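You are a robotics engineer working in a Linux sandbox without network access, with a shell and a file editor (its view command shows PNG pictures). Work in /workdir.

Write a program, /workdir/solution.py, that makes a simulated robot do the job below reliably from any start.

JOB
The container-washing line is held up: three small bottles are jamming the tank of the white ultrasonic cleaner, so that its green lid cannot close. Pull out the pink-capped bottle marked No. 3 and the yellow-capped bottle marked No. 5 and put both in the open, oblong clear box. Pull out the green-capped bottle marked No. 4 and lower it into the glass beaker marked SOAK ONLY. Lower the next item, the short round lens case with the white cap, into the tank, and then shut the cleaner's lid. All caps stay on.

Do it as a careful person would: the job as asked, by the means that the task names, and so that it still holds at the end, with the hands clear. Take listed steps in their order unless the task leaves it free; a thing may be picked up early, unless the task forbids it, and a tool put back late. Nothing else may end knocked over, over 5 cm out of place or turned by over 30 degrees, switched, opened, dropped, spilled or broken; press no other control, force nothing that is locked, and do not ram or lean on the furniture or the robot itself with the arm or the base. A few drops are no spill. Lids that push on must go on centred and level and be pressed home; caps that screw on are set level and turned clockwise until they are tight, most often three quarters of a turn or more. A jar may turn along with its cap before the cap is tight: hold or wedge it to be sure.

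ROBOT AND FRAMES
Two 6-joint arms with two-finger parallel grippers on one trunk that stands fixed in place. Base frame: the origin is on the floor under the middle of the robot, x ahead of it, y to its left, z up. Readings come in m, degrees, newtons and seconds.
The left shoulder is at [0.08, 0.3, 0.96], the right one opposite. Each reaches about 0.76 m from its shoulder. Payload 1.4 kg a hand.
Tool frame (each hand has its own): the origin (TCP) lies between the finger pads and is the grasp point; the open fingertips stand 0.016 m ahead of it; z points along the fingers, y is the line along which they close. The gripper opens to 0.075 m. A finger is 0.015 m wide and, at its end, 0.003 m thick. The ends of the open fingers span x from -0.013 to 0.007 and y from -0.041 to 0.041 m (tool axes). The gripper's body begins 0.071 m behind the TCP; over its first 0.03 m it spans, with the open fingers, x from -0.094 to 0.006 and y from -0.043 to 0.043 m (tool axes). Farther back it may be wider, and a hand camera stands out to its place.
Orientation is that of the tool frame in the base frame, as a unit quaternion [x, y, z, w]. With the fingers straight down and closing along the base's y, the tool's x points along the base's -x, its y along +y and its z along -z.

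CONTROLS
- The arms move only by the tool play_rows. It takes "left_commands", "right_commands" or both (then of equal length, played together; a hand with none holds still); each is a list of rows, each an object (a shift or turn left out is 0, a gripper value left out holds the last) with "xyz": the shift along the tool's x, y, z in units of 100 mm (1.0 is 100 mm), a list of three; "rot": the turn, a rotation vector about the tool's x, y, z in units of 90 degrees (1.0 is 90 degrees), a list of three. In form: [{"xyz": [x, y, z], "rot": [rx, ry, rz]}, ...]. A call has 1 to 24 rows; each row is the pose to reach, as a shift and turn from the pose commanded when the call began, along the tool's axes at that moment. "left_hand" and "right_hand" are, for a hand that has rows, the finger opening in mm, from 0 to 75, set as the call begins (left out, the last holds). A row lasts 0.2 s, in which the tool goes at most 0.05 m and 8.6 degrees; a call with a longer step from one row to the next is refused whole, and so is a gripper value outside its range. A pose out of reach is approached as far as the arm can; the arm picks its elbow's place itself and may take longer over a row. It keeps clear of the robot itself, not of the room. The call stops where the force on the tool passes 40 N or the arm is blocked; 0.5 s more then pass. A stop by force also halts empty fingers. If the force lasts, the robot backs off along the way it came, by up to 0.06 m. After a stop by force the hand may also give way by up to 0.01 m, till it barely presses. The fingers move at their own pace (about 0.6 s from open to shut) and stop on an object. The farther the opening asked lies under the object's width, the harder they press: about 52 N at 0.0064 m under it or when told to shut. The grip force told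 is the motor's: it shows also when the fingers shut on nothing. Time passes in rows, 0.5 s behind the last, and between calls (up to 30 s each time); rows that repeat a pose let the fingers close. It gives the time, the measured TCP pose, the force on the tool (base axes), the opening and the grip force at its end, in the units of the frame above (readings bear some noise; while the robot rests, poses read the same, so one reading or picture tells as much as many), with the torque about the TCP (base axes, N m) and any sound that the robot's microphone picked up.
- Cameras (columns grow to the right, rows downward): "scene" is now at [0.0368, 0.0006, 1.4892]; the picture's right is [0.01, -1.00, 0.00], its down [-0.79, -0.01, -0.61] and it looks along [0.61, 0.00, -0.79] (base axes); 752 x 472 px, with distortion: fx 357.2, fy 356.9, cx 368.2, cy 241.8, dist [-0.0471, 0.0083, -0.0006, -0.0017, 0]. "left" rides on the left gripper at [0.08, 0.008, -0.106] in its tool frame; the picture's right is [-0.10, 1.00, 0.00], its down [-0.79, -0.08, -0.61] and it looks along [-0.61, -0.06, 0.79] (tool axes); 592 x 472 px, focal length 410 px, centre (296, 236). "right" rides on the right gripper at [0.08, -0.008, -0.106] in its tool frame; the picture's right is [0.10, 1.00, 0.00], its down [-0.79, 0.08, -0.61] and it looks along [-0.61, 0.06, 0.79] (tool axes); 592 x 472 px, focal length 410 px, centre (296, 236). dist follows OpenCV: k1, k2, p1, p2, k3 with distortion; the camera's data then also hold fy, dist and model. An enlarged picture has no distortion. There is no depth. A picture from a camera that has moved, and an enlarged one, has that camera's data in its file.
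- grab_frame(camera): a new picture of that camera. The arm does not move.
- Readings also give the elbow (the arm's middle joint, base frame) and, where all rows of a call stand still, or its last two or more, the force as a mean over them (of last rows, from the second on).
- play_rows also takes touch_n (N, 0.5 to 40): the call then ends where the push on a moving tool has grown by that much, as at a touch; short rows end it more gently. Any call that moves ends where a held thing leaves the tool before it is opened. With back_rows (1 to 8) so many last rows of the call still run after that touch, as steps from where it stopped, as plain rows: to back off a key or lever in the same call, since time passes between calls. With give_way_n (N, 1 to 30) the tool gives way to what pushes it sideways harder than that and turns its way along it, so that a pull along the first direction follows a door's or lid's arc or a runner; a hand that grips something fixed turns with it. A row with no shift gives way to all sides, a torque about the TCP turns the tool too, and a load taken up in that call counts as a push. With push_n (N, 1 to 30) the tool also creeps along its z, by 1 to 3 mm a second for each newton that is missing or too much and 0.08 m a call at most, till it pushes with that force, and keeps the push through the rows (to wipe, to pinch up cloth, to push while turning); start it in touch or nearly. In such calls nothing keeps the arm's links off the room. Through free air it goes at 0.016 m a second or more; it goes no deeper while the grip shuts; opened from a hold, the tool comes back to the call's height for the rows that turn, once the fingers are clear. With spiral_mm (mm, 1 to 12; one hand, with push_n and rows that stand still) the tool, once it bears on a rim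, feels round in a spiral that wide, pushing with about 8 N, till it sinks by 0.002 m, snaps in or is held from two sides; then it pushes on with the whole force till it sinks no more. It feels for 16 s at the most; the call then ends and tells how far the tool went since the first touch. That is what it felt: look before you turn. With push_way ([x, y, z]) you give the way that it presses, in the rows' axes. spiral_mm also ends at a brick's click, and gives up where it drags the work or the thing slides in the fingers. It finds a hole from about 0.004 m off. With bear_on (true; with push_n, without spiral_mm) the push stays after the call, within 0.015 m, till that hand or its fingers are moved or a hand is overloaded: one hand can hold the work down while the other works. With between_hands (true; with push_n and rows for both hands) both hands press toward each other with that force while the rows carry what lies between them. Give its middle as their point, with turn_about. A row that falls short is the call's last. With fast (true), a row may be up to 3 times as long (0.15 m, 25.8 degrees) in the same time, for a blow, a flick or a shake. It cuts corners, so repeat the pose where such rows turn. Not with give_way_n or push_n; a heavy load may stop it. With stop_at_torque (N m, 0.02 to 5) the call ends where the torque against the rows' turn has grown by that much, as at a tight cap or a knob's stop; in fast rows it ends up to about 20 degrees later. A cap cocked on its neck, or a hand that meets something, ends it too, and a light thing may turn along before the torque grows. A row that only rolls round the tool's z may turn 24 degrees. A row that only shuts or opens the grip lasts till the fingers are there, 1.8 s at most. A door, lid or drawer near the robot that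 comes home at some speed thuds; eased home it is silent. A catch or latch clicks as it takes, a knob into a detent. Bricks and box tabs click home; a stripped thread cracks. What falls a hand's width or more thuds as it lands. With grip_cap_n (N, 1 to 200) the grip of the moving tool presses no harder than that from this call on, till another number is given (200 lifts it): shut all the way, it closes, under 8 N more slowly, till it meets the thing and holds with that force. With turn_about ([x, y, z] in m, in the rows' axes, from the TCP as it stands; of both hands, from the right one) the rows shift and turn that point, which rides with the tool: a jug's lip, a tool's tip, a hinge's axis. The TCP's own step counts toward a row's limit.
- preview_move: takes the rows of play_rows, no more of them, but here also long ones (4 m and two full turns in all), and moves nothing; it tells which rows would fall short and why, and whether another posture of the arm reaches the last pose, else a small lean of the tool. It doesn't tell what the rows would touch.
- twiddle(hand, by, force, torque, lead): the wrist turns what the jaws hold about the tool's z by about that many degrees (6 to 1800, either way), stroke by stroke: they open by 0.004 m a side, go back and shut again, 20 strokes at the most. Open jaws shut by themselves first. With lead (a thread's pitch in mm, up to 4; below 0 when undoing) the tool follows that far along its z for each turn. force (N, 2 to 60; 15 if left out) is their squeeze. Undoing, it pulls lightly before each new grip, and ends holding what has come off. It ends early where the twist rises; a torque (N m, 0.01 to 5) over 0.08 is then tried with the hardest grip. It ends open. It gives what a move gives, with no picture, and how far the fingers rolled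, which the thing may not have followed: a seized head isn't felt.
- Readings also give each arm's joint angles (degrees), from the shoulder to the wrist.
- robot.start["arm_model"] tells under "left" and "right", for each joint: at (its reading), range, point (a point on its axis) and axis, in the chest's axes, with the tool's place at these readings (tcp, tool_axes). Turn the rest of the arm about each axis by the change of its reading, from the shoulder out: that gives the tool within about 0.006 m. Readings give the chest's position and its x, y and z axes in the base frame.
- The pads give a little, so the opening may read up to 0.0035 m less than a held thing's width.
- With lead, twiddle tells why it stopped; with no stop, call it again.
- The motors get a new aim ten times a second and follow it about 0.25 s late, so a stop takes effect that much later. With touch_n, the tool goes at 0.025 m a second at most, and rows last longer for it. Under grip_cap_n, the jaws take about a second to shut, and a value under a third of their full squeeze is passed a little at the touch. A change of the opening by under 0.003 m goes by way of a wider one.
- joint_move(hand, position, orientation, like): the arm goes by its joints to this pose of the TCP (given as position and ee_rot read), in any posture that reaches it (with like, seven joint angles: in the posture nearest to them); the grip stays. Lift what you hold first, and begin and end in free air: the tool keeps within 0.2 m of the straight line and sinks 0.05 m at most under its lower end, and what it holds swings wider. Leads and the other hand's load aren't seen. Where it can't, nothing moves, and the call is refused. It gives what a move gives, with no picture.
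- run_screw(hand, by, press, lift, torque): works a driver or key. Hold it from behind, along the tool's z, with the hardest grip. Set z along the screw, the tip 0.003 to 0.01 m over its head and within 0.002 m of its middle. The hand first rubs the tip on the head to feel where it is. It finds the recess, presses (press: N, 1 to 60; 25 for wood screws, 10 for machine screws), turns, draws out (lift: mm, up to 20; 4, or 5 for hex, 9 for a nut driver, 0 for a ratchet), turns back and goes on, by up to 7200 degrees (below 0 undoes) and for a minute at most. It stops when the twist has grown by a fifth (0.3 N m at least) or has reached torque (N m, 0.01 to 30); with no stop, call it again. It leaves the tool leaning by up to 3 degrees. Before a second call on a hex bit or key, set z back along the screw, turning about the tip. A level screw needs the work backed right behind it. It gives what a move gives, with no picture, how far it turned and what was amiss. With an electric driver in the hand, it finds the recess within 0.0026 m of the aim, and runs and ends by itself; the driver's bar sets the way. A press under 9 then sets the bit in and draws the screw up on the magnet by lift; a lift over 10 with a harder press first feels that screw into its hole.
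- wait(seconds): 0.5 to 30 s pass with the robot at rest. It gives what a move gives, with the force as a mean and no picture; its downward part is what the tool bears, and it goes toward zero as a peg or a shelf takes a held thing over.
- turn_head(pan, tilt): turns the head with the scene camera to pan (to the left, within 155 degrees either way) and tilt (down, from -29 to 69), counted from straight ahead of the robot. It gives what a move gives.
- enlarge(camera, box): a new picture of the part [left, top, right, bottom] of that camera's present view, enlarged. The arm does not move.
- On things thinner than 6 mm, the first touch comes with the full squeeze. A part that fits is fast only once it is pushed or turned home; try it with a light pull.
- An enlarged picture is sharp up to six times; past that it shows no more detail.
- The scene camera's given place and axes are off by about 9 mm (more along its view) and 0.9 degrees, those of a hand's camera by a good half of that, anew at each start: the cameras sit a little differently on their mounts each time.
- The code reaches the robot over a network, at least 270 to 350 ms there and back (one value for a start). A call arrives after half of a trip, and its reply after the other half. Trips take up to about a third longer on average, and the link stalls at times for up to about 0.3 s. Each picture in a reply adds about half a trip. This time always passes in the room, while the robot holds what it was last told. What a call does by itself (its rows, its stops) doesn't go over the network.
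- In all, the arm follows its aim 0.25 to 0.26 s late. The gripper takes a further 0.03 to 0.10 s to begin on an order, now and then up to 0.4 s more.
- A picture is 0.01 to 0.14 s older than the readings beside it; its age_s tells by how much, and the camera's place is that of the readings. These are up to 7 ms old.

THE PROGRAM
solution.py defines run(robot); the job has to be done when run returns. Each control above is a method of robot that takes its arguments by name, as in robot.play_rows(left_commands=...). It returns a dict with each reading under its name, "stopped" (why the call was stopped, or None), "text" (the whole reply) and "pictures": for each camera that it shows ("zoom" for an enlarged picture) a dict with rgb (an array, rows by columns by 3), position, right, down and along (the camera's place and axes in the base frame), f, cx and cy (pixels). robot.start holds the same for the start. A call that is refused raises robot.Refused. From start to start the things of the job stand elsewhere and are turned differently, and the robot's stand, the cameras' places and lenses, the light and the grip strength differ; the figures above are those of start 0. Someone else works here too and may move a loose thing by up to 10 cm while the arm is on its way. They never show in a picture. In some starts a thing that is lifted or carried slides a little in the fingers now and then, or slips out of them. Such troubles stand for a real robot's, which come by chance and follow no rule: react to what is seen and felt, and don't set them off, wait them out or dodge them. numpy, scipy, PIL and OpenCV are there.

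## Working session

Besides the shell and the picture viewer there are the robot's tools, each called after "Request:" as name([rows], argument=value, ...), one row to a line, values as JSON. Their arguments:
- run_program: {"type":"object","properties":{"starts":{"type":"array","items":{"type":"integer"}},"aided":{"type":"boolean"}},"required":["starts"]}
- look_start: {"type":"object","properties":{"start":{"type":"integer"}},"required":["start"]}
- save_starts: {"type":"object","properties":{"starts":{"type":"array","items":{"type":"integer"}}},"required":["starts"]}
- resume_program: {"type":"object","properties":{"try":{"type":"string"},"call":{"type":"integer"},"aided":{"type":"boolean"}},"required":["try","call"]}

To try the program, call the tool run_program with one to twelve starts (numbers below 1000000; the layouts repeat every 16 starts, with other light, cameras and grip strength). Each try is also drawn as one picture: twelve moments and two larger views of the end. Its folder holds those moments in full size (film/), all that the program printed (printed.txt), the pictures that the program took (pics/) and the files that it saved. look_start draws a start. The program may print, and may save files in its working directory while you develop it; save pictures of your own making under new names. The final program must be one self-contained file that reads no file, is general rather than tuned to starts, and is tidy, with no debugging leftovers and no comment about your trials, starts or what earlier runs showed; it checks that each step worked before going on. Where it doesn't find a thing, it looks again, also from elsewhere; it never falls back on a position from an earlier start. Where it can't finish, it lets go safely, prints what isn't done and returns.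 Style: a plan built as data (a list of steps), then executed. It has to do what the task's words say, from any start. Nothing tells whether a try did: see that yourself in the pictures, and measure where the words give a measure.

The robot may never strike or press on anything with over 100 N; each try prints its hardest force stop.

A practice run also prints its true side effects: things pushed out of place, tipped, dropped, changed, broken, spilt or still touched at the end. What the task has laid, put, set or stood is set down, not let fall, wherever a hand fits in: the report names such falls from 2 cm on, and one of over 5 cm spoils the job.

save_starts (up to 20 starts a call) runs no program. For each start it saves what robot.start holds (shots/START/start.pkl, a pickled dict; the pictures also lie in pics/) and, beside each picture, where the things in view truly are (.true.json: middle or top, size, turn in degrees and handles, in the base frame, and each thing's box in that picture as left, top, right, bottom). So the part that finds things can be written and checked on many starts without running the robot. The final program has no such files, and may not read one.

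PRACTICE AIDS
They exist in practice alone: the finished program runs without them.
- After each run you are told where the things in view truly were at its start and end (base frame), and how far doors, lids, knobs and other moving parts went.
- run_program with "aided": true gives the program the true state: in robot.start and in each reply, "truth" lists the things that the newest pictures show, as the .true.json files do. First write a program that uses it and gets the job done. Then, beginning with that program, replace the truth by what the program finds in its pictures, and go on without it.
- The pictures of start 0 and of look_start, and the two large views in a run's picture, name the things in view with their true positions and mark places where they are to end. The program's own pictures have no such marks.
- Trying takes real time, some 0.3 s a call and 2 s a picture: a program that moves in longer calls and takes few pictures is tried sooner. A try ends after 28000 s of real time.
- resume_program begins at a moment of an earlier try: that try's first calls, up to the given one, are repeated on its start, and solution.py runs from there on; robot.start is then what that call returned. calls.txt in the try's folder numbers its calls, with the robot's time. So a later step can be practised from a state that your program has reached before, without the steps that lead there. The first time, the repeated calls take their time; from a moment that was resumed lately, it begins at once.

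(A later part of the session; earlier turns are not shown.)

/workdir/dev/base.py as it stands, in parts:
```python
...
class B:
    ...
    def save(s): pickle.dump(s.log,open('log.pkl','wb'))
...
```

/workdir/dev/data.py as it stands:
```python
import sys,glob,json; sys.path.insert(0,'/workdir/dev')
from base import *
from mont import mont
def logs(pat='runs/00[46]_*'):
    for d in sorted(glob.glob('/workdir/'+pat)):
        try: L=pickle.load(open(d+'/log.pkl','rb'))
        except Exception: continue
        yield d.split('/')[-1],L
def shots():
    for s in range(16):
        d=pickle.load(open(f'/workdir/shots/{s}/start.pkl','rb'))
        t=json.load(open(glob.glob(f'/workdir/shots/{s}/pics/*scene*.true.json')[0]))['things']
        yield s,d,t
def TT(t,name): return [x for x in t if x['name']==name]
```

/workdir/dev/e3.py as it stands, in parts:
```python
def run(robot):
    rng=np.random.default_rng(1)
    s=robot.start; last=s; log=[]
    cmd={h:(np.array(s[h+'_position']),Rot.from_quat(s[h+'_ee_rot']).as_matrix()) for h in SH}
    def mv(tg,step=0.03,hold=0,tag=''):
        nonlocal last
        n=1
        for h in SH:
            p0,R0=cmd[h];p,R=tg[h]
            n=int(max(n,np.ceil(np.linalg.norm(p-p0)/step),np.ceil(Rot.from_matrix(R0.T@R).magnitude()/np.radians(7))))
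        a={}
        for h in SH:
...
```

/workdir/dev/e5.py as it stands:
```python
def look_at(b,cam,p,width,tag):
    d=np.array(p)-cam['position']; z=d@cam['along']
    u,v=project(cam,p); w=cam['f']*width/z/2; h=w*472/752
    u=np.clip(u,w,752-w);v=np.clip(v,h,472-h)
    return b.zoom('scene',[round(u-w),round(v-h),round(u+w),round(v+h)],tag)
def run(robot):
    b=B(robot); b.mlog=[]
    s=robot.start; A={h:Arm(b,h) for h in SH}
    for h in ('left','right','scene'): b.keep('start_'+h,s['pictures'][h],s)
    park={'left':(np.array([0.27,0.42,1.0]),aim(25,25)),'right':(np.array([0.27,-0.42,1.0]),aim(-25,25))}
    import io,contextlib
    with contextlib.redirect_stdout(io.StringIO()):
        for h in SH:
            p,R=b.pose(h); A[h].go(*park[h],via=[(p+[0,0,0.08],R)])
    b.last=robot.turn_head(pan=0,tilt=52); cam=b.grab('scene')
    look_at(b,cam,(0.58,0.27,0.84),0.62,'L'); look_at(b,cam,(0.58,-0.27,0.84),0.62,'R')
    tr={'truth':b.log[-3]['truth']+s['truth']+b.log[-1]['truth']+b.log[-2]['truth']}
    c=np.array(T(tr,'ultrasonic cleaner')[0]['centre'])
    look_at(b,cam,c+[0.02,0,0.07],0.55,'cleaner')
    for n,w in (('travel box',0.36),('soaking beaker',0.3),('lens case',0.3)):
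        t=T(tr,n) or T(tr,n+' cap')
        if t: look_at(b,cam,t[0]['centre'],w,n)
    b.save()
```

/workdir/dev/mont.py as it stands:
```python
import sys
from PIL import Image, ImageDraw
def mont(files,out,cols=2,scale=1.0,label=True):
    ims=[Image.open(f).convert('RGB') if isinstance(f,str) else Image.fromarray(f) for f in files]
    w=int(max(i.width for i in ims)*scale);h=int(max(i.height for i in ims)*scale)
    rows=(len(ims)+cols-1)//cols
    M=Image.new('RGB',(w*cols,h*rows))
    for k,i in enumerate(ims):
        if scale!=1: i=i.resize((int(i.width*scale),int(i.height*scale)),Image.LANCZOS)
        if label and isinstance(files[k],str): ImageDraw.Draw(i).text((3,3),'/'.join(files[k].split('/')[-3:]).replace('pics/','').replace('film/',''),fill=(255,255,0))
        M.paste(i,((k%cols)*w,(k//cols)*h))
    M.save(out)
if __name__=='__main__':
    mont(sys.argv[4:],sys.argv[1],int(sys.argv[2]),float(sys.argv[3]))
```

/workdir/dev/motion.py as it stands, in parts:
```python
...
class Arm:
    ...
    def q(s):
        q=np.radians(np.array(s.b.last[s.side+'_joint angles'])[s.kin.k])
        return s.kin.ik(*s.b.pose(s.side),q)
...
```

View /tmp/m.png

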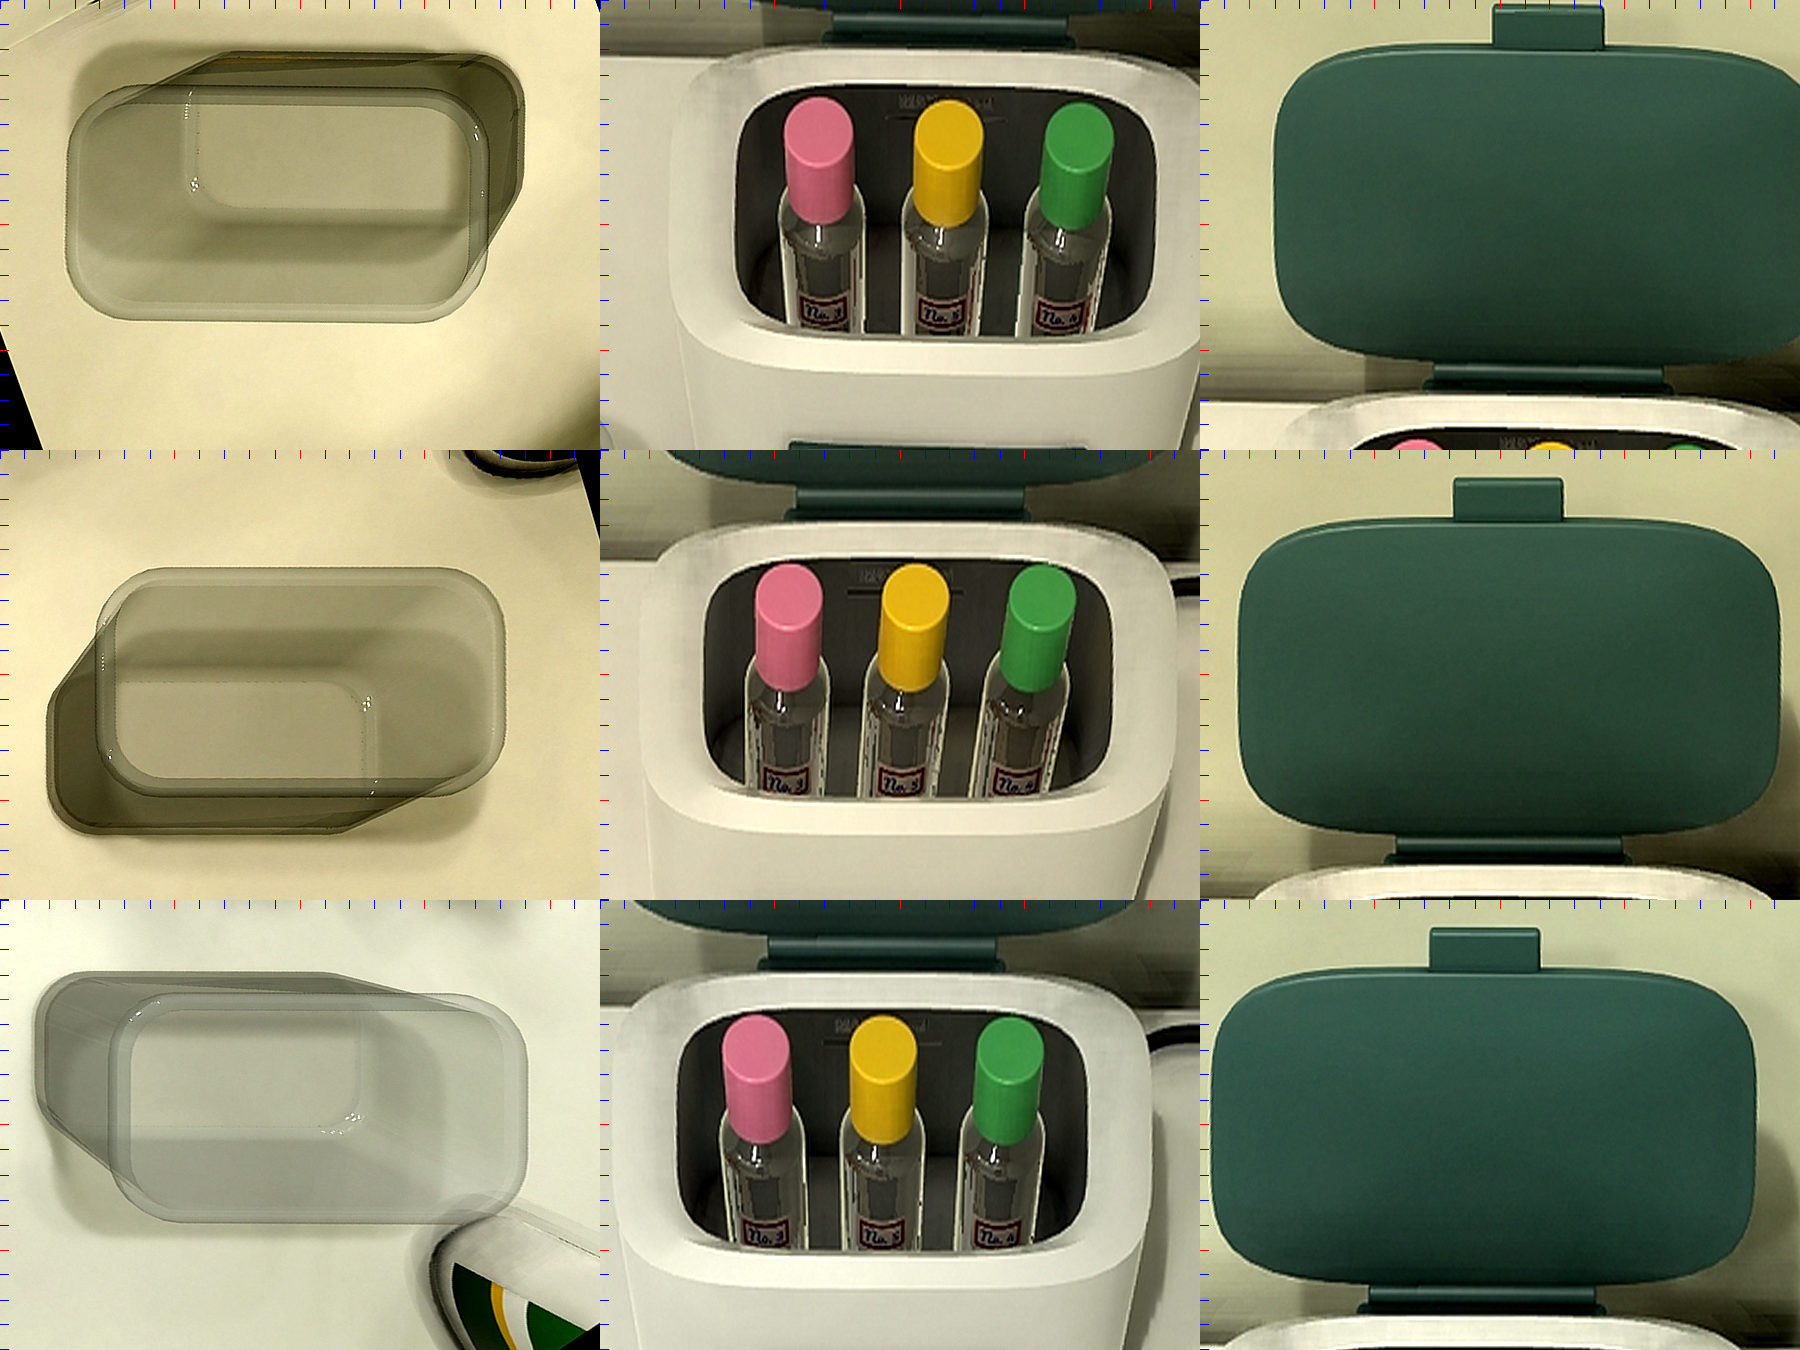

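```bash
cd /workdir; cat > /tmp/a.py <<'E'
import sys; sys.path.insert(0,'dev')
from data import *
from scipy.optimize import least_squares
S=[(d,h) for s,d,t in shots() for h in ('left','right')]
def toolcam(d,h):
    p=np.array(d[h+'_position']);R=Rot.from_quat(d[h+'_ee_rot']).as_matrix();c=d['pictures'][h]
    return R.T@(np.array(c['position'])-p),R.T@np.column_stack([c['right'],c['down'],c['along']]),c
out=np.full((700,1500,3),255,np.uint8); tips=[]
for d,h in S:
    o,A,c=toolcam(d,h); w=d[h+'_width']
    g=cv2.GaussianBlur(c['rgb'].astype(np.float32).max(-1),(0,0),0.7)
    m=(g<0.5*(np.median(g[440:])+np.percentile(g[150:260],35))).astype(np.uint8)
    m=cv2.morphologyEx(m,cv2.MORPH_OPEN,np.ones((2,2)))
    n,lab=cv2.connectedComponents(m); m=(lab==np.bincount(lab[455:].ravel())[1:].argmax()+1)
    rays=lambda uv:np.c_[(uv+0.5-[c['cx'],c['cy']])/c['f'],np.ones(len(uv))]@A.T
    T=[]
    for sg,sl in ((-1,slice(0,296)),(1,slice(296,592))):
        ys,xs=np.nonzero(m[:,sl]); xs=xs+sl.start; k=ys<=ys.min()+2; T.append([xs[k].mean(),ys.min()-0.5])
    T=np.array(T); r=rays(T); P=np.array([[0.006,-(w/2+0.0015),0.016],[0.006,w/2+0.0015,0.016]])
    f=lambda t:np.cross(P-o-t,r/np.linalg.norm(r,axis=1)[:,None]).ravel()
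    s=least_squares(f,np.zeros(3)); tips.append(np.r_[s.x,np.abs(s.fun).max()]*1000); o=o+s.x
    for sg,sl in ((-1,slice(0,296)),(1,slice(296,592))):
        for y in range(150,400,2):
            xs=np.nonzero(m[y,sl])[0]+sl.start
            if len(xs)<2: continue
            outer,inner=(xs[0]-0.5,xs[-1]+0.5) if sg<0 else (xs[-1]+0.5,xs[0]-0.5)
            r=rays(np.array([[outer,y],[inner,y]],float))
            a=o+r[0]*(0.007-o[0])/r[0][0]; b=o+r[1]*(sg*w/2-o[1])/r[1][1]
            cv2.circle(out,(int(200-a[2]*6000),int(600-(abs(a[1])-w/2)*6000)),1,(255,0,0),-1)
            cv2.circle(out,(int(900-b[2]*6000),int(600+b[0]*6000)),1,(0,0,255),-1)
for x0 in (200,900):
    for k in range(-2,10):
        cv2.line(out,(x0+k*60,0),(x0+k*60,700),(200,200,200)); cv2.putText(out,str(-k*10),(x0+k*60,690),0,0.4,(0,0,0))
for k in range(-1,10): cv2.line(out,(0,600-k*60),(1500,600-k*60),(200,200,200)); cv2.putText(out,str(k*10),(0,600-k*60),0,0.4,(0,0,0))
tips=np.array(tips); print(np.round(tips,1).tolist()); print(np.median(tips,0),tips.std(0))
mont([out],'/tmp/m.png',1,1)
E
python3 /tmp/a.py
```

```text
Traceback (most recent call last):
  File "/tmp/a.py", line 18, in <module>
    ys,xs=np.nonzero(m[:,sl]); xs=xs+sl.start; k=ys<=ys.min()+2; T.append([xs[k].mean(),ys.min()-0.5])
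                                                     ~~~~~~^^
ValueError: zero-size array to reduction operation minimum which has no identity
```

View /tmp/m.png

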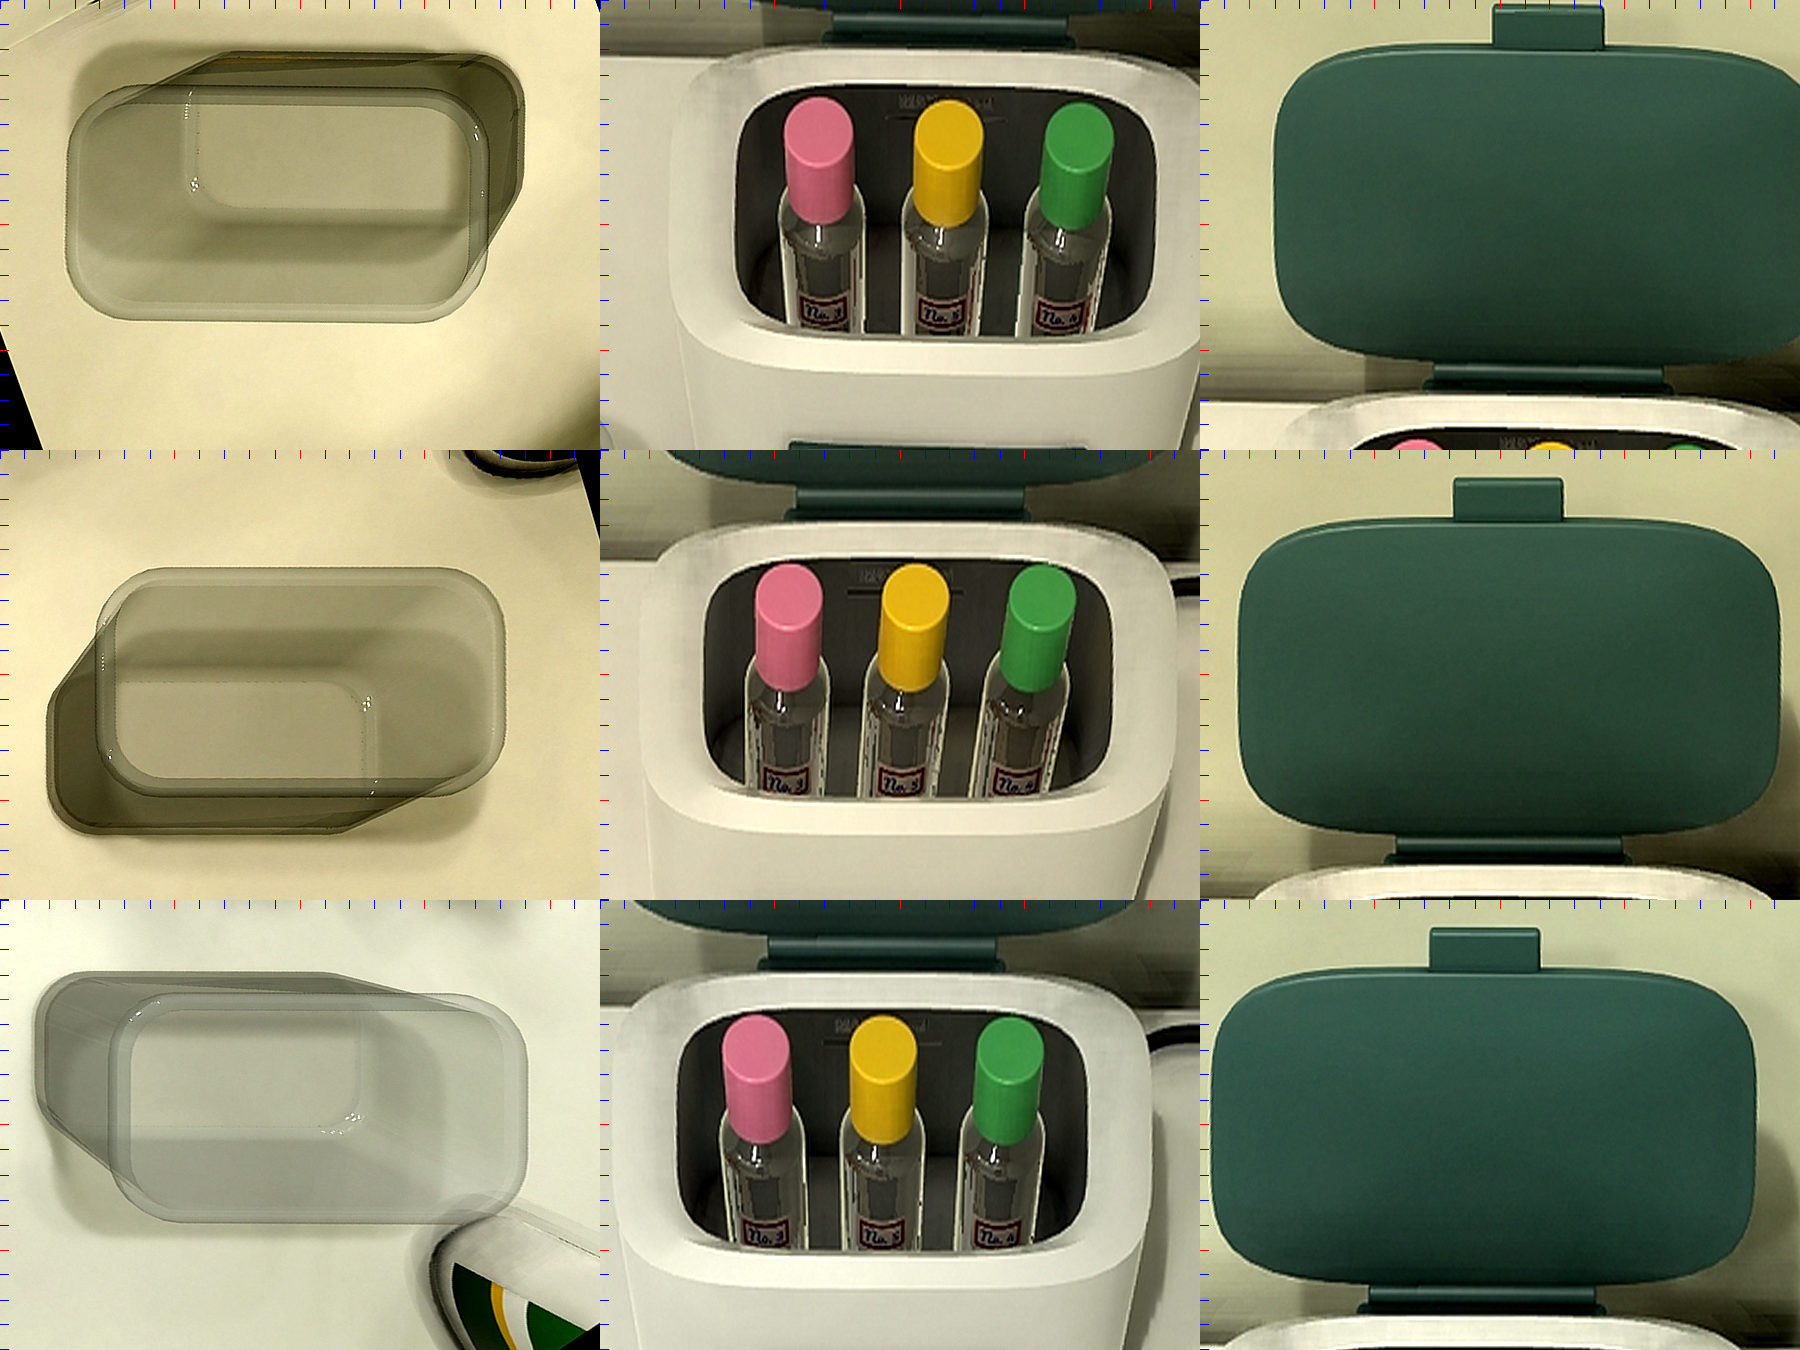

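```bash
cd /workdir; sed -i 's/m=(lab==np.bincount(lab\[455:\].ravel())\[1:\].argmax()+1)/m=np.isin(lab,[k for k in np.unique(lab[400:]) if k and (lab==k).sum()>5000])/; s/\.max(-1),(0,0),0.7)/[...,1],(0,0),0.7)/' /tmp/a.py; python3 /tmp/a.py && python3 -c "
from PIL import Image; i=Image.open('/tmp/m.png'); i.resize((1200,560)).save('/tmp/m2.png')"
```

```text
[[-3.4, -0.6, -2.2, 0.0], [-41.9, 10.5, 36.0, 15.9], [-2.1, 1.4, 3.9, 0.1], [-47.0, 16.9, 50.7, 12.1], [3.9, 1.6, -2.9, 0.0], [-2.1, 10.3, -0.3, 0.5], [2.3, -1.7, 3.3, 0.3], [-44.6, 11.5, 44.8, 13.7], [6.9, -1.8, -6.3, 0.3], [-31.8, 20.0, 53.3, 0.5], [0.8, 5.9, 2.1, 0.2], [-6.5, 0.0, 8.0, 0.1], [5.9, 1.9, -1.5, 0.2], [1.3, 0.1, 7.2, 0.3], [-2.2, -1.3, 4.3, 0.3], [-1.6, -5.3, -2.2, 0.3], [3.5, -1.6, 0.1, 0.3], [2.9, 0.4, -0.2, 0.1], [-0.8, 2.3, -2.7, 0.4], [-4.7, 7.3, 3.6, 0.0], [-7.0, -3.0, 7.1, 0.3], [-6.2, -4.1, 7.6, 0.1], [2.6, 0.6, -4.0, 0.2], [-0.9, 0.5, 6.5, 0.1], [0.4, 0.9, -1.5, 0.2], [-5.7, -0.2, -2.5, 0.3], [0.8, -1.5, 2.5, 0.2], [1.0, -2.5, 3.1, 0.2], [0.6, 1.1, 5.4, 0.0], [4.3, -3.7, -4.4, 0.0], [-2.3, -3.2, 0.6, 0.3], [-43.0, 8.3, 45.7, 16.6]]
[-1.24817868  0.44601938  2.80509124  0.24422847] [15.52502396  5.97798823 16.85432443  4.80314182]
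```

View /tmp/m2.png

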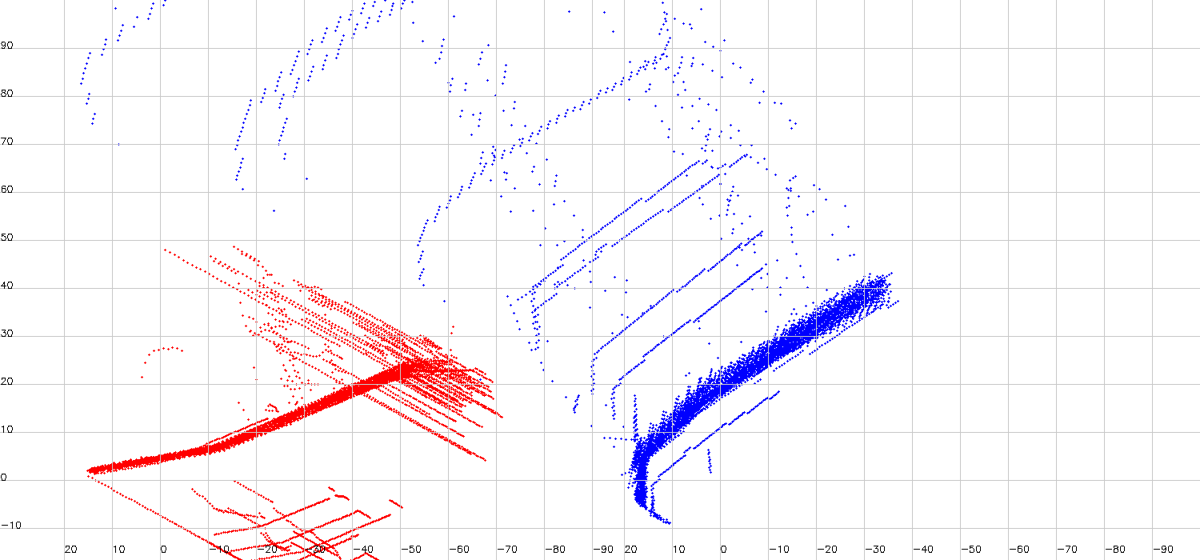

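```bash
mkdir -p /workdir/src; cd /workdir; cat > src/p1_geometry.py <<'E'
import itertools
from collections import namedtuple

import cv2
import numpy as np
from scipy.spatial.transform import Rotation

UP = np.array([0.0, 0.0, 1.0])


class Trouble(Exception):
    """A step did not work out; the text says what was seen or felt."""


# ---------------------------------------------------------------- geometry

def rotation(vector):
    return Rotation.from_rotvec(vector).as_matrix()


def rotation_vector(matrix):
    return Rotation.from_matrix(matrix).as_rotvec()


def length(vectors):
    return np.linalg.norm(vectors, axis=-1)


def unit(vectors):
    return vectors / length(vectors)[..., None]


def heading(yaw):
    return np.array([np.cos(yaw), np.sin(yaw), 0.0])


def aim(yaw, pitch):
    """Tool axes that close level; pitch 0 has the fingers down, a right angle has them level."""
    along = np.sin(pitch) * heading(yaw) - np.cos(pitch) * UP
    closing = heading(yaw + np.pi / 2)
    return np.column_stack([np.cross(closing, along), closing, along])


def placed(points, position, yaw=0.0):
    return points @ rotation(yaw * UP).T + position


def oval(half_x, half_y, height, power=2.0, count=48):
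    """A level ring of points: an ellipse, or a squarer outline with a higher power."""
    angles = np.linspace(0, 2 * np.pi, count, endpoint=False)
    x, y = np.cos(angles), np.sin(angles)
    reach = (np.abs(x) ** power + np.abs(y) ** power) ** (-1 / power)
    return np.column_stack([half_x * reach * x, half_y * reach * y, np.full(count, height)])


def rounded(half_x, half_y, corner, height):
    """A level ring of points round a rectangle with rounded corners."""
    angles = np.linspace(0, 2 * np.pi, 40, endpoint=False) + np.pi / 40
    x, y = np.cos(angles), np.sin(angles)
    return np.column_stack([np.sign(x) * (half_x - corner) + corner * x,
                            np.sign(y) * (half_y - corner) + corner * y, np.full(40, height)])


def lathe(*profile):
    """The points of a round body, given as pairs of radius and height."""
    return np.vstack([oval(radius, radius, height, count=32) for radius, height in profile])


def block(xs, ys, zs):
    return np.array(list(itertools.product(xs, ys, zs)))

E
cat > src/p2_vision.py <<'E'

# ---------------------------------------------------------------- vision

# Colours as log(red / green) and log(blue / green), counted from the picture's white.
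COLOURS = {"pink": (0.53, 0.24), "yellow": (0.2, -1.33), "green": (-0.64, -0.5),
           "teal": (-0.27, 0.0), "red": (1.1, -0.12)}
FAINT = 0.015  # the relative step in brightness that counts as half an edge

Fit = namedtuple("Fit", "values quality")
Outline = namedtuple("Outline", "mix normals kinds")


class View:
    """A picture and the camera that took it, with the search for modelled outlines in it.

    A shape is a function from a few values to a list of convex parts, front to back. Each part
    is its points and the kind of its edge: a colour, "dark" (darker than what is round it),
    "line" (a thin dark line), "plain" (any contrast) or None (it only hides what is behind).
    """

    def __init__(self, picture, position, axes):
        self.position, self.axes = position, axes
        self.focal = picture["f"]
        self.centre = np.array([picture["cx"], picture["cy"]]) - 0.5
        self.rgb = cv2.GaussianBlur(picture["rgb"].astype(np.float32), (0, 0), 0.8) + 4
        self.grey = self.rgb.mean(axis=2)
        self.size = np.array(self.grey.shape[::-1])
        chroma = np.log(self.rgb[..., ::2] / self.rgb[..., 1:2])
        self.chroma = chroma - np.median(chroma[self.grey >= np.percentile(self.grey, 75)], axis=0)
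        self.masks = {}

    def project(self, points):
        local = (points - self.position) @ self.axes
        return self.centre + self.focal * local[..., :2] / np.maximum(local[..., 2:], 0.01)

    def ray(self, pixel):
        return self.axes @ np.append((pixel - self.centre) / self.focal, 1.0)

    def on_level(self, pixel, height):
        ray = self.ray(pixel)
        return self.position + ray * (height - self.position[2]) / ray[2]

    @staticmethod
    def sample(image, pixels):
        return cv2.remap(image, pixels.astype(np.float32), None, cv2.INTER_LINEAR,
                         borderMode=cv2.BORDER_REPLICATE)

    def mask(self, colour):
        if colour not in self.masks:
            a, b = np.array(COLOURS[colour]) / np.dot(COLOURS[colour], COLOURS[colour])
            along, across = self.chroma @ [a, b], self.chroma @ [-b, a]
            width = 0.6 if colour == "teal" else 0.3
            self.masks[colour] = ((along > 0.55) & (np.abs(across) < width * along)
                                  & (self.grey > 12)).astype(np.float32)
        return self.masks[colour]

    def blobs(self, colour, least):
        """The middle and area of each patch of a colour with at least so many pixels."""
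        mask = cv2.morphologyEx(self.mask(colour).astype(np.uint8), cv2.MORPH_OPEN, np.ones((3, 3)))
        _, _, stats, middles = cv2.connectedComponentsWithStats(mask)
        return [(middle, area) for middle, area in zip(middles[1:], stats[1:, 4]) if area >= least]

    def outline(self, parts):
        """Samples the visible outline of the parts, each sample as a mix of two of their points."""
        total = sum(len(points) for points, _ in parts)
        hidden = np.zeros(self.grey.shape, np.uint8)
        mixes, normals, kinds, first = [np.zeros((0, total))], [np.zeros((0, 2))], [], 0
        for points, kind in parts:
            pixels = self.project(points)
            hull = cv2.convexHull(pixels.astype(np.float32), returnPoints=False).ravel()
            if kind:
                sides = pixels[np.roll(hull, -1)] - pixels[hull]
                ends = np.cumsum(length(sides))
                stations = np.arange(0, ends[-1], max(2.5, ends[-1] / 200))
                side = np.searchsorted(ends, stations, side="right")
                rest = (ends[side] - stations) / length(sides[side])
                mix = np.zeros((len(side), total))
                mix[np.arange(len(side)), first + hull[side]] = rest
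                mix[np.arange(len(side)), first + np.roll(hull, -1)[side]] = 1 - rest
                at = np.round(mix[:, first:first + len(points)] @ pixels).astype(int)
                seen = np.all((at > 3) & (at < self.size - 4), axis=1)
                seen[seen] = hidden[at[seen, 1], at[seen, 0]] == 0
                mixes.append(mix[seen])
                normals.append(unit(sides[side][seen]) @ [[0, -1], [1, 0]])
                kinds += [kind] * int(seen.sum())
            corners = np.clip(pixels[hull], -4000, 4000).astype(np.int32)
            cv2.fillConvexPoly(hidden, corners, 1)
            cv2.polylines(hidden, [corners], True, 1, 5)
            first += len(points)
        return Outline(np.vstack(mixes), np.vstack(normals), np.array(kinds))

    def edge_strength(self, kind, across):
        """How much an edge of a kind shows at each pixel of lines that cross it outward."""
        def shifted(profile, by):
            return np.roll(profile, -by, axis=1)

        rgb = self.sample(self.rgb, across)
        rgb = rgb / rgb.mean(axis=(1, 2), keepdims=True)
        step = shifted(rgb, 1) - shifted(rgb, -1)
        if kind == "dark":
            return step.mean(axis=2)
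        if kind == "plain":
            return np.abs(step.mean(axis=2))
        if kind == "line":
            grey = rgb.mean(axis=2)
            return 0.2 * (np.minimum(shifted(grey, 4), shifted(grey, -4)) - grey)
        mask = self.sample(self.mask(kind), across)
        return length(step) * (shifted(mask, -3) - shifted(mask, 3))

    def edges(self, pixels, outline, reach):
        """For each outline sample, how far out the nearest fitting edge lies and how clear it is."""
        offsets = np.arange(-reach - 5, reach + 6)
        across = pixels[:, None] + offsets[:, None] * outline.normals[:, None]
        strength = np.zeros(across.shape[:2])
        for kind in set(outline.kinds):
            strength[outline.kinds == kind] = self.edge_strength(kind, across[outline.kinds == kind])
        strength = np.maximum(strength, 0)
        before, here, after = strength[:, 4:-6], strength[:, 5:-5], strength[:, 6:-4]
        offsets = offsets[5:-5]
        clear = here ** 2 / (here ** 2 + FAINT ** 2) * ((here >= before) & (here >= after))
        merit = clear * here ** 0.25 * np.exp(-0.5 * (offsets / reach) ** 2)
        best = np.arange(len(pixels)), merit.argmax(axis=1)
        fine = 0.5 * (after - before)[best] / np.maximum((2 * here - before - after)[best], 1e-6)
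        return offsets[best[1]] + np.clip(fine, -0.5, 0.5), clear[best]

    def fit(self, shape, guess, spread, reaches=(8, 5, 3, 2)):
        """Adjusts a shape's values, known to within spread, till its outline lies on edges."""
        def pixels_at(values):
            return outline.mix @ self.project(np.vstack([points for points, _ in shape(values)]))

        guess, spread = np.array(guess, float), np.array(spread, float)
        values, quality = guess, 0.0
        for reach in reaches:
            outline = self.outline(shape(values))
            if len(outline.kinds) < 12:
                return Fit(guess, 0.0)
            pixels = pixels_at(values)
            shift, clear = self.edges(pixels, outline, reach)
            slopes = np.column_stack([((pixels_at(values + 0.01 * change) - pixels) * outline.normals).sum(axis=1)
                                      for change in np.diag(spread)]) / 0.01
            step = np.zeros(len(values))
            for tolerance in np.geomspace(reach, max(0.7, reach / 5), 6):
                weighted = slopes.T * 0.3 * clear / (1 + ((shift - slopes @ step) / tolerance) ** 2) ** 2
                step = np.linalg.solve(weighted @ slopes + np.eye(len(values)),
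                                       weighted @ shift + (guess - values) / spread)
            values = values + step * spread
            quality = float(np.mean(clear * (np.abs(shift - slopes @ step) < 1.3)))
        return Fit(values, quality)

    def matches(self, ring, yaws, middle, half, count=6):
        """The likeliest places (x, y, yaw) of a level ring of points, within half of a middle."""
        cell, radius = 0.001, length(ring[:, :2]).max()
        xs, ys = (np.arange(m - h - radius, m + h + radius, cell) for m, h in zip(middle, half))
        grid = np.dstack([*np.meshgrid(xs, ys), np.full((len(ys), len(xs)), ring[0, 2])])
        flat = np.log(self.sample(self.grey, self.project(grid)))
        dx, dy = cv2.Sobel(flat, -1, 1, 0) / 4, cv2.Sobel(flat, -1, 0, 1) / 4
        power = dx * dx + dy * dy + FAINT ** 2
        fields = [cv2.GaussianBlur(field / power, (0, 0), 1.0) for field in (dx * dx - dy * dy, 2 * dx * dy)]
        margin, scores = int(radius / cell) + 1, []
        for yaw in yaws:
            corners = placed(ring, 0, yaw)[:, :2] / cell + margin
            stencil = np.zeros((2, 2 * margin + 1, 2 * margin + 1), np.float32)
            for start, end in zip(corners, np.roll(corners, -1, axis=0)):
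                double = 2 * np.arctan2(*(end - start)[::-1])
                for layer, value in zip(stencil, (-np.cos(double), -np.sin(double))):
                    cv2.line(layer, np.round(start).astype(int), np.round(end).astype(int), float(value))
            scores.append(sum(cv2.filter2D(field, -1, layer) for field, layer in zip(fields, stencil)))
        scores = np.array(scores)[:, margin:-margin, margin:-margin]
        best, places = scores.max(axis=0), []
        for _ in range(count):
            row, column = np.unravel_index(best.argmax(), best.shape)
            places.append((xs[column + margin], ys[row + margin], yaws[scores[:, row, column].argmax()]))
            cv2.circle(best, (int(column), int(row)), 5, -1e9, -1)
        return places

E
cat > dev/lib.py <<'E'
import sys; sys.path.insert(0,'/workdir/dev')
from data import *
import glob as _g
for _f in sorted(_g.glob('/workdir/src/p*.py')): exec(compile(open(_f).read(),_f,'exec'))
def V(pic): return View(pic,np.array(pic['position'],float),np.column_stack([pic['right'],pic['down'],pic['along']]))
def draw(view,parts,im=None,k=1):
    if im is None: im=cv2.resize(np.clip(view.rgb-4,0,255).astype(np.uint8),None,fx=k,fy=k,interpolation=cv2.INTER_CUBIC)
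    o=view.outline(parts)
    if len(o.kinds)==0: return im
    px=o.mix@view.project(np.vstack([p for p,_ in parts])); sh,cl=view.edges(px,o,3)
    for p,s,c in zip(px,sh,cl): cv2.circle(im,tuple(int(v) for v in np.round((p+0.5)*k-0.5)),1 if k>1 else 0,(0,255,0) if abs(s)<1.3 and c>0.5 else (255,0,0),-1)
    return im
def crop(view,im,p,h,k=1):
    u,v=np.round(view.project(np.array(p))*k).astype(int); im=cv2.copyMakeBorder(im,h,h,h,h,0); u=np.clip(u,0,im.shape[1]-2*h);v=np.clip(v,0,im.shape[0]-2*h)
    return im[v:v+2*h,u:u+2*h].copy()
def tool(e,h):
    s=e['state'] if 'state' in e else e
    return np.array(s[h+'_position']),Rot.from_quat(s[h+'_ee_rot']).as_matrix()
np.set_printoptions(suppress=True,linewidth=200,precision=4)
E
cat > /tmp/a.py <<'E'
import sys; sys.path.insert(0,'dev')
from lib import *
S=[(d,h) for s,d,t in shots() for h in ('left','right')]
def tips(w,q,t):
    parts=[]
    for sg in (-1,1):
        a=np.array([[0.007,0,0.016],[0.007,q[0],0.016],[q[1],0,0.016],[q[1],q[0],0.016],[0.007,q[2],-0.011],[0.007,0,-0.011],[q[3],0,-0.011]])
        parts.append(((a+[0,w/2,0])*[1,sg,1]+t,'dark'))
    return parts
R=[];ims=[]
for d,h in S:
    p,Rt=tool(d,h); c=d['pictures'][h]; v=V(c); v.position=Rt.T@(v.position-p); v.axes=Rt.T@v.axes; w=d[h+'_width']
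    q0=[0.002,-0.005,0.0065,-0.027]
    best=max((v.fit(lambda x:tips(w,q0,x),g,[0.01]*3,(20,12,6,3,2)) for g in block([0],[-0.006,0,0.006],[0])),key=lambda f:f.quality)
    f=v.fit(lambda x:tips(w,x[3:],x[:3]),np.r_[best.values,q0],[0.01]*3+[0.001,0.005,0.002,0.005],(3,2,2))
    R.append(np.r_[f.values*1000,best.quality,f.quality]); ims.append(draw(v,tips(w,f.values[3:],f.values[:3]),k=2)[280:600,250:950])
R=np.array(R); print(np.round(R,1)); print(np.median(R,0),R.mean(0),R.std(0))
mont(ims[:8],'/tmp/m.png',2,1)
E
python3 /tmp/a.py
```

```text
[[  2.7   0.1   2.7   2.4  -5.3   7.  -26.7   0.7   0.7]
 [  2.5  -7.1  -1.5   2.1  -5.4   7.1 -26.3   0.7   0.7]
 [  1.2  -1.8  -3.3   2.7  -5.1   7.4 -26.3   0.7   0.7]
 [  2.6  -1.6   2.1   2.5  -3.2   7.5 -24.9   0.5   0.5]
 [ -4.2  -2.1   3.4   2.3  -5.2   7.2 -26.3   0.7   0.7]
 [  1.9 -10.2   0.3   2.1  -6.4   7.  -27.2   0.6   0.6]
 [ -1.8   1.1  -2.5   1.6  -5.9   6.4 -27.    0.7   0.7]
 [  3.8  -0.5  -4.8   2.5  -5.    7.2 -26.5   0.7   0.7]
 [ -6.7   1.3   6.7   1.9  -5.9   6.8 -26.1   0.7   0.7]
 [ -4.2   1.9   3.5   2.5  -5.    7.4 -26.3   0.7   0.7]
 [ -1.2  -6.6  -1.2   2.1  -5.3   7.  -26.5   0.7   0.7]
 [  6.1  -0.1  -7.3   2.2  -5.6   6.9 -26.8   0.7   0.7]
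 [ -6.3  -2.5   2.    2.3  -5.1   7.  -26.2   0.7   0.7]
 [ -2.4  -0.4  -6.5   2.4  -5.3   7.1 -26.8   0.7   0.7]
 [  2.    0.8  -3.8   2.1  -5.7   6.8 -26.7   0.7   0.7]
 [  1.4   5.2   2.7   2.1  -5.3   7.1 -26.3   0.7   0.7]
 [ -3.3   0.9   0.8   1.8  -5.9   6.6 -26.8   0.7   0.7]
 [ -3.4  -0.6   0.8   2.2  -5.4   7.1 -26.4   0.7   0.7]
 [  1.1  -2.9   3.6   1.6  -5.9   6.3 -26.9   0.7   0.7]
 [  3.9  -7.4  -3.    2.4  -5.3   7.1 -26.4   0.7   0.7]
 [  6.3   2.8  -5.3   2.2  -4.6   6.9 -25.8   0.6   0.6]
 [  5.2   3.8  -6.9   2.6  -4.9   7.5 -26.5   0.6   0.7]
 [ -3.   -1.1   4.6   2.3  -5.2   7.3 -26.2   0.7   0.7]
 [  0.2  -0.6  -5.6   2.4  -5.4   6.9 -26.9   0.7   0.7]
 [ -1.   -1.6   2.4   2.2  -5.4   6.7 -26.7   0.7   0.7]
 [  5.6   0.3   4.1   1.7  -5.4   6.4 -26.5   0.7   0.7]
 [ -1.6   1.2  -2.3   2.6  -5.2   7.4 -26.    0.7   0.7]
 [ -1.    2.4  -1.9   1.8  -5.8   6.5 -26.9   0.7   0.7]
 [ -0.9  -1.5  -5.1   2.2  -5.5   7.  -26.4   0.7   0.7]
 [ -5.2   3.4   5.2   2.5  -5.    7.4 -26.1   0.7   0.7]
 [  1.    2.5   0.2   2.5  -5.1   7.3 -25.9   0.7   0.7]
 [ -8.1  -0.9  -0.7   2.   -5.3   6.8 -26.6   0.7   0.7]]
[ -0.3454  -0.48    -0.2437   2.209   -5.3364   7.0058 -26.4388   0.6692   0.688 ] [ -0.2113  -0.6799  -0.516    2.2104  -5.3158   6.9926 -26.4354   0.665    0.6832] [3.7873 3.3324 3.8417 0.2851 0.5222 0.3214 0.4308 0.0284 0.0333]
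```

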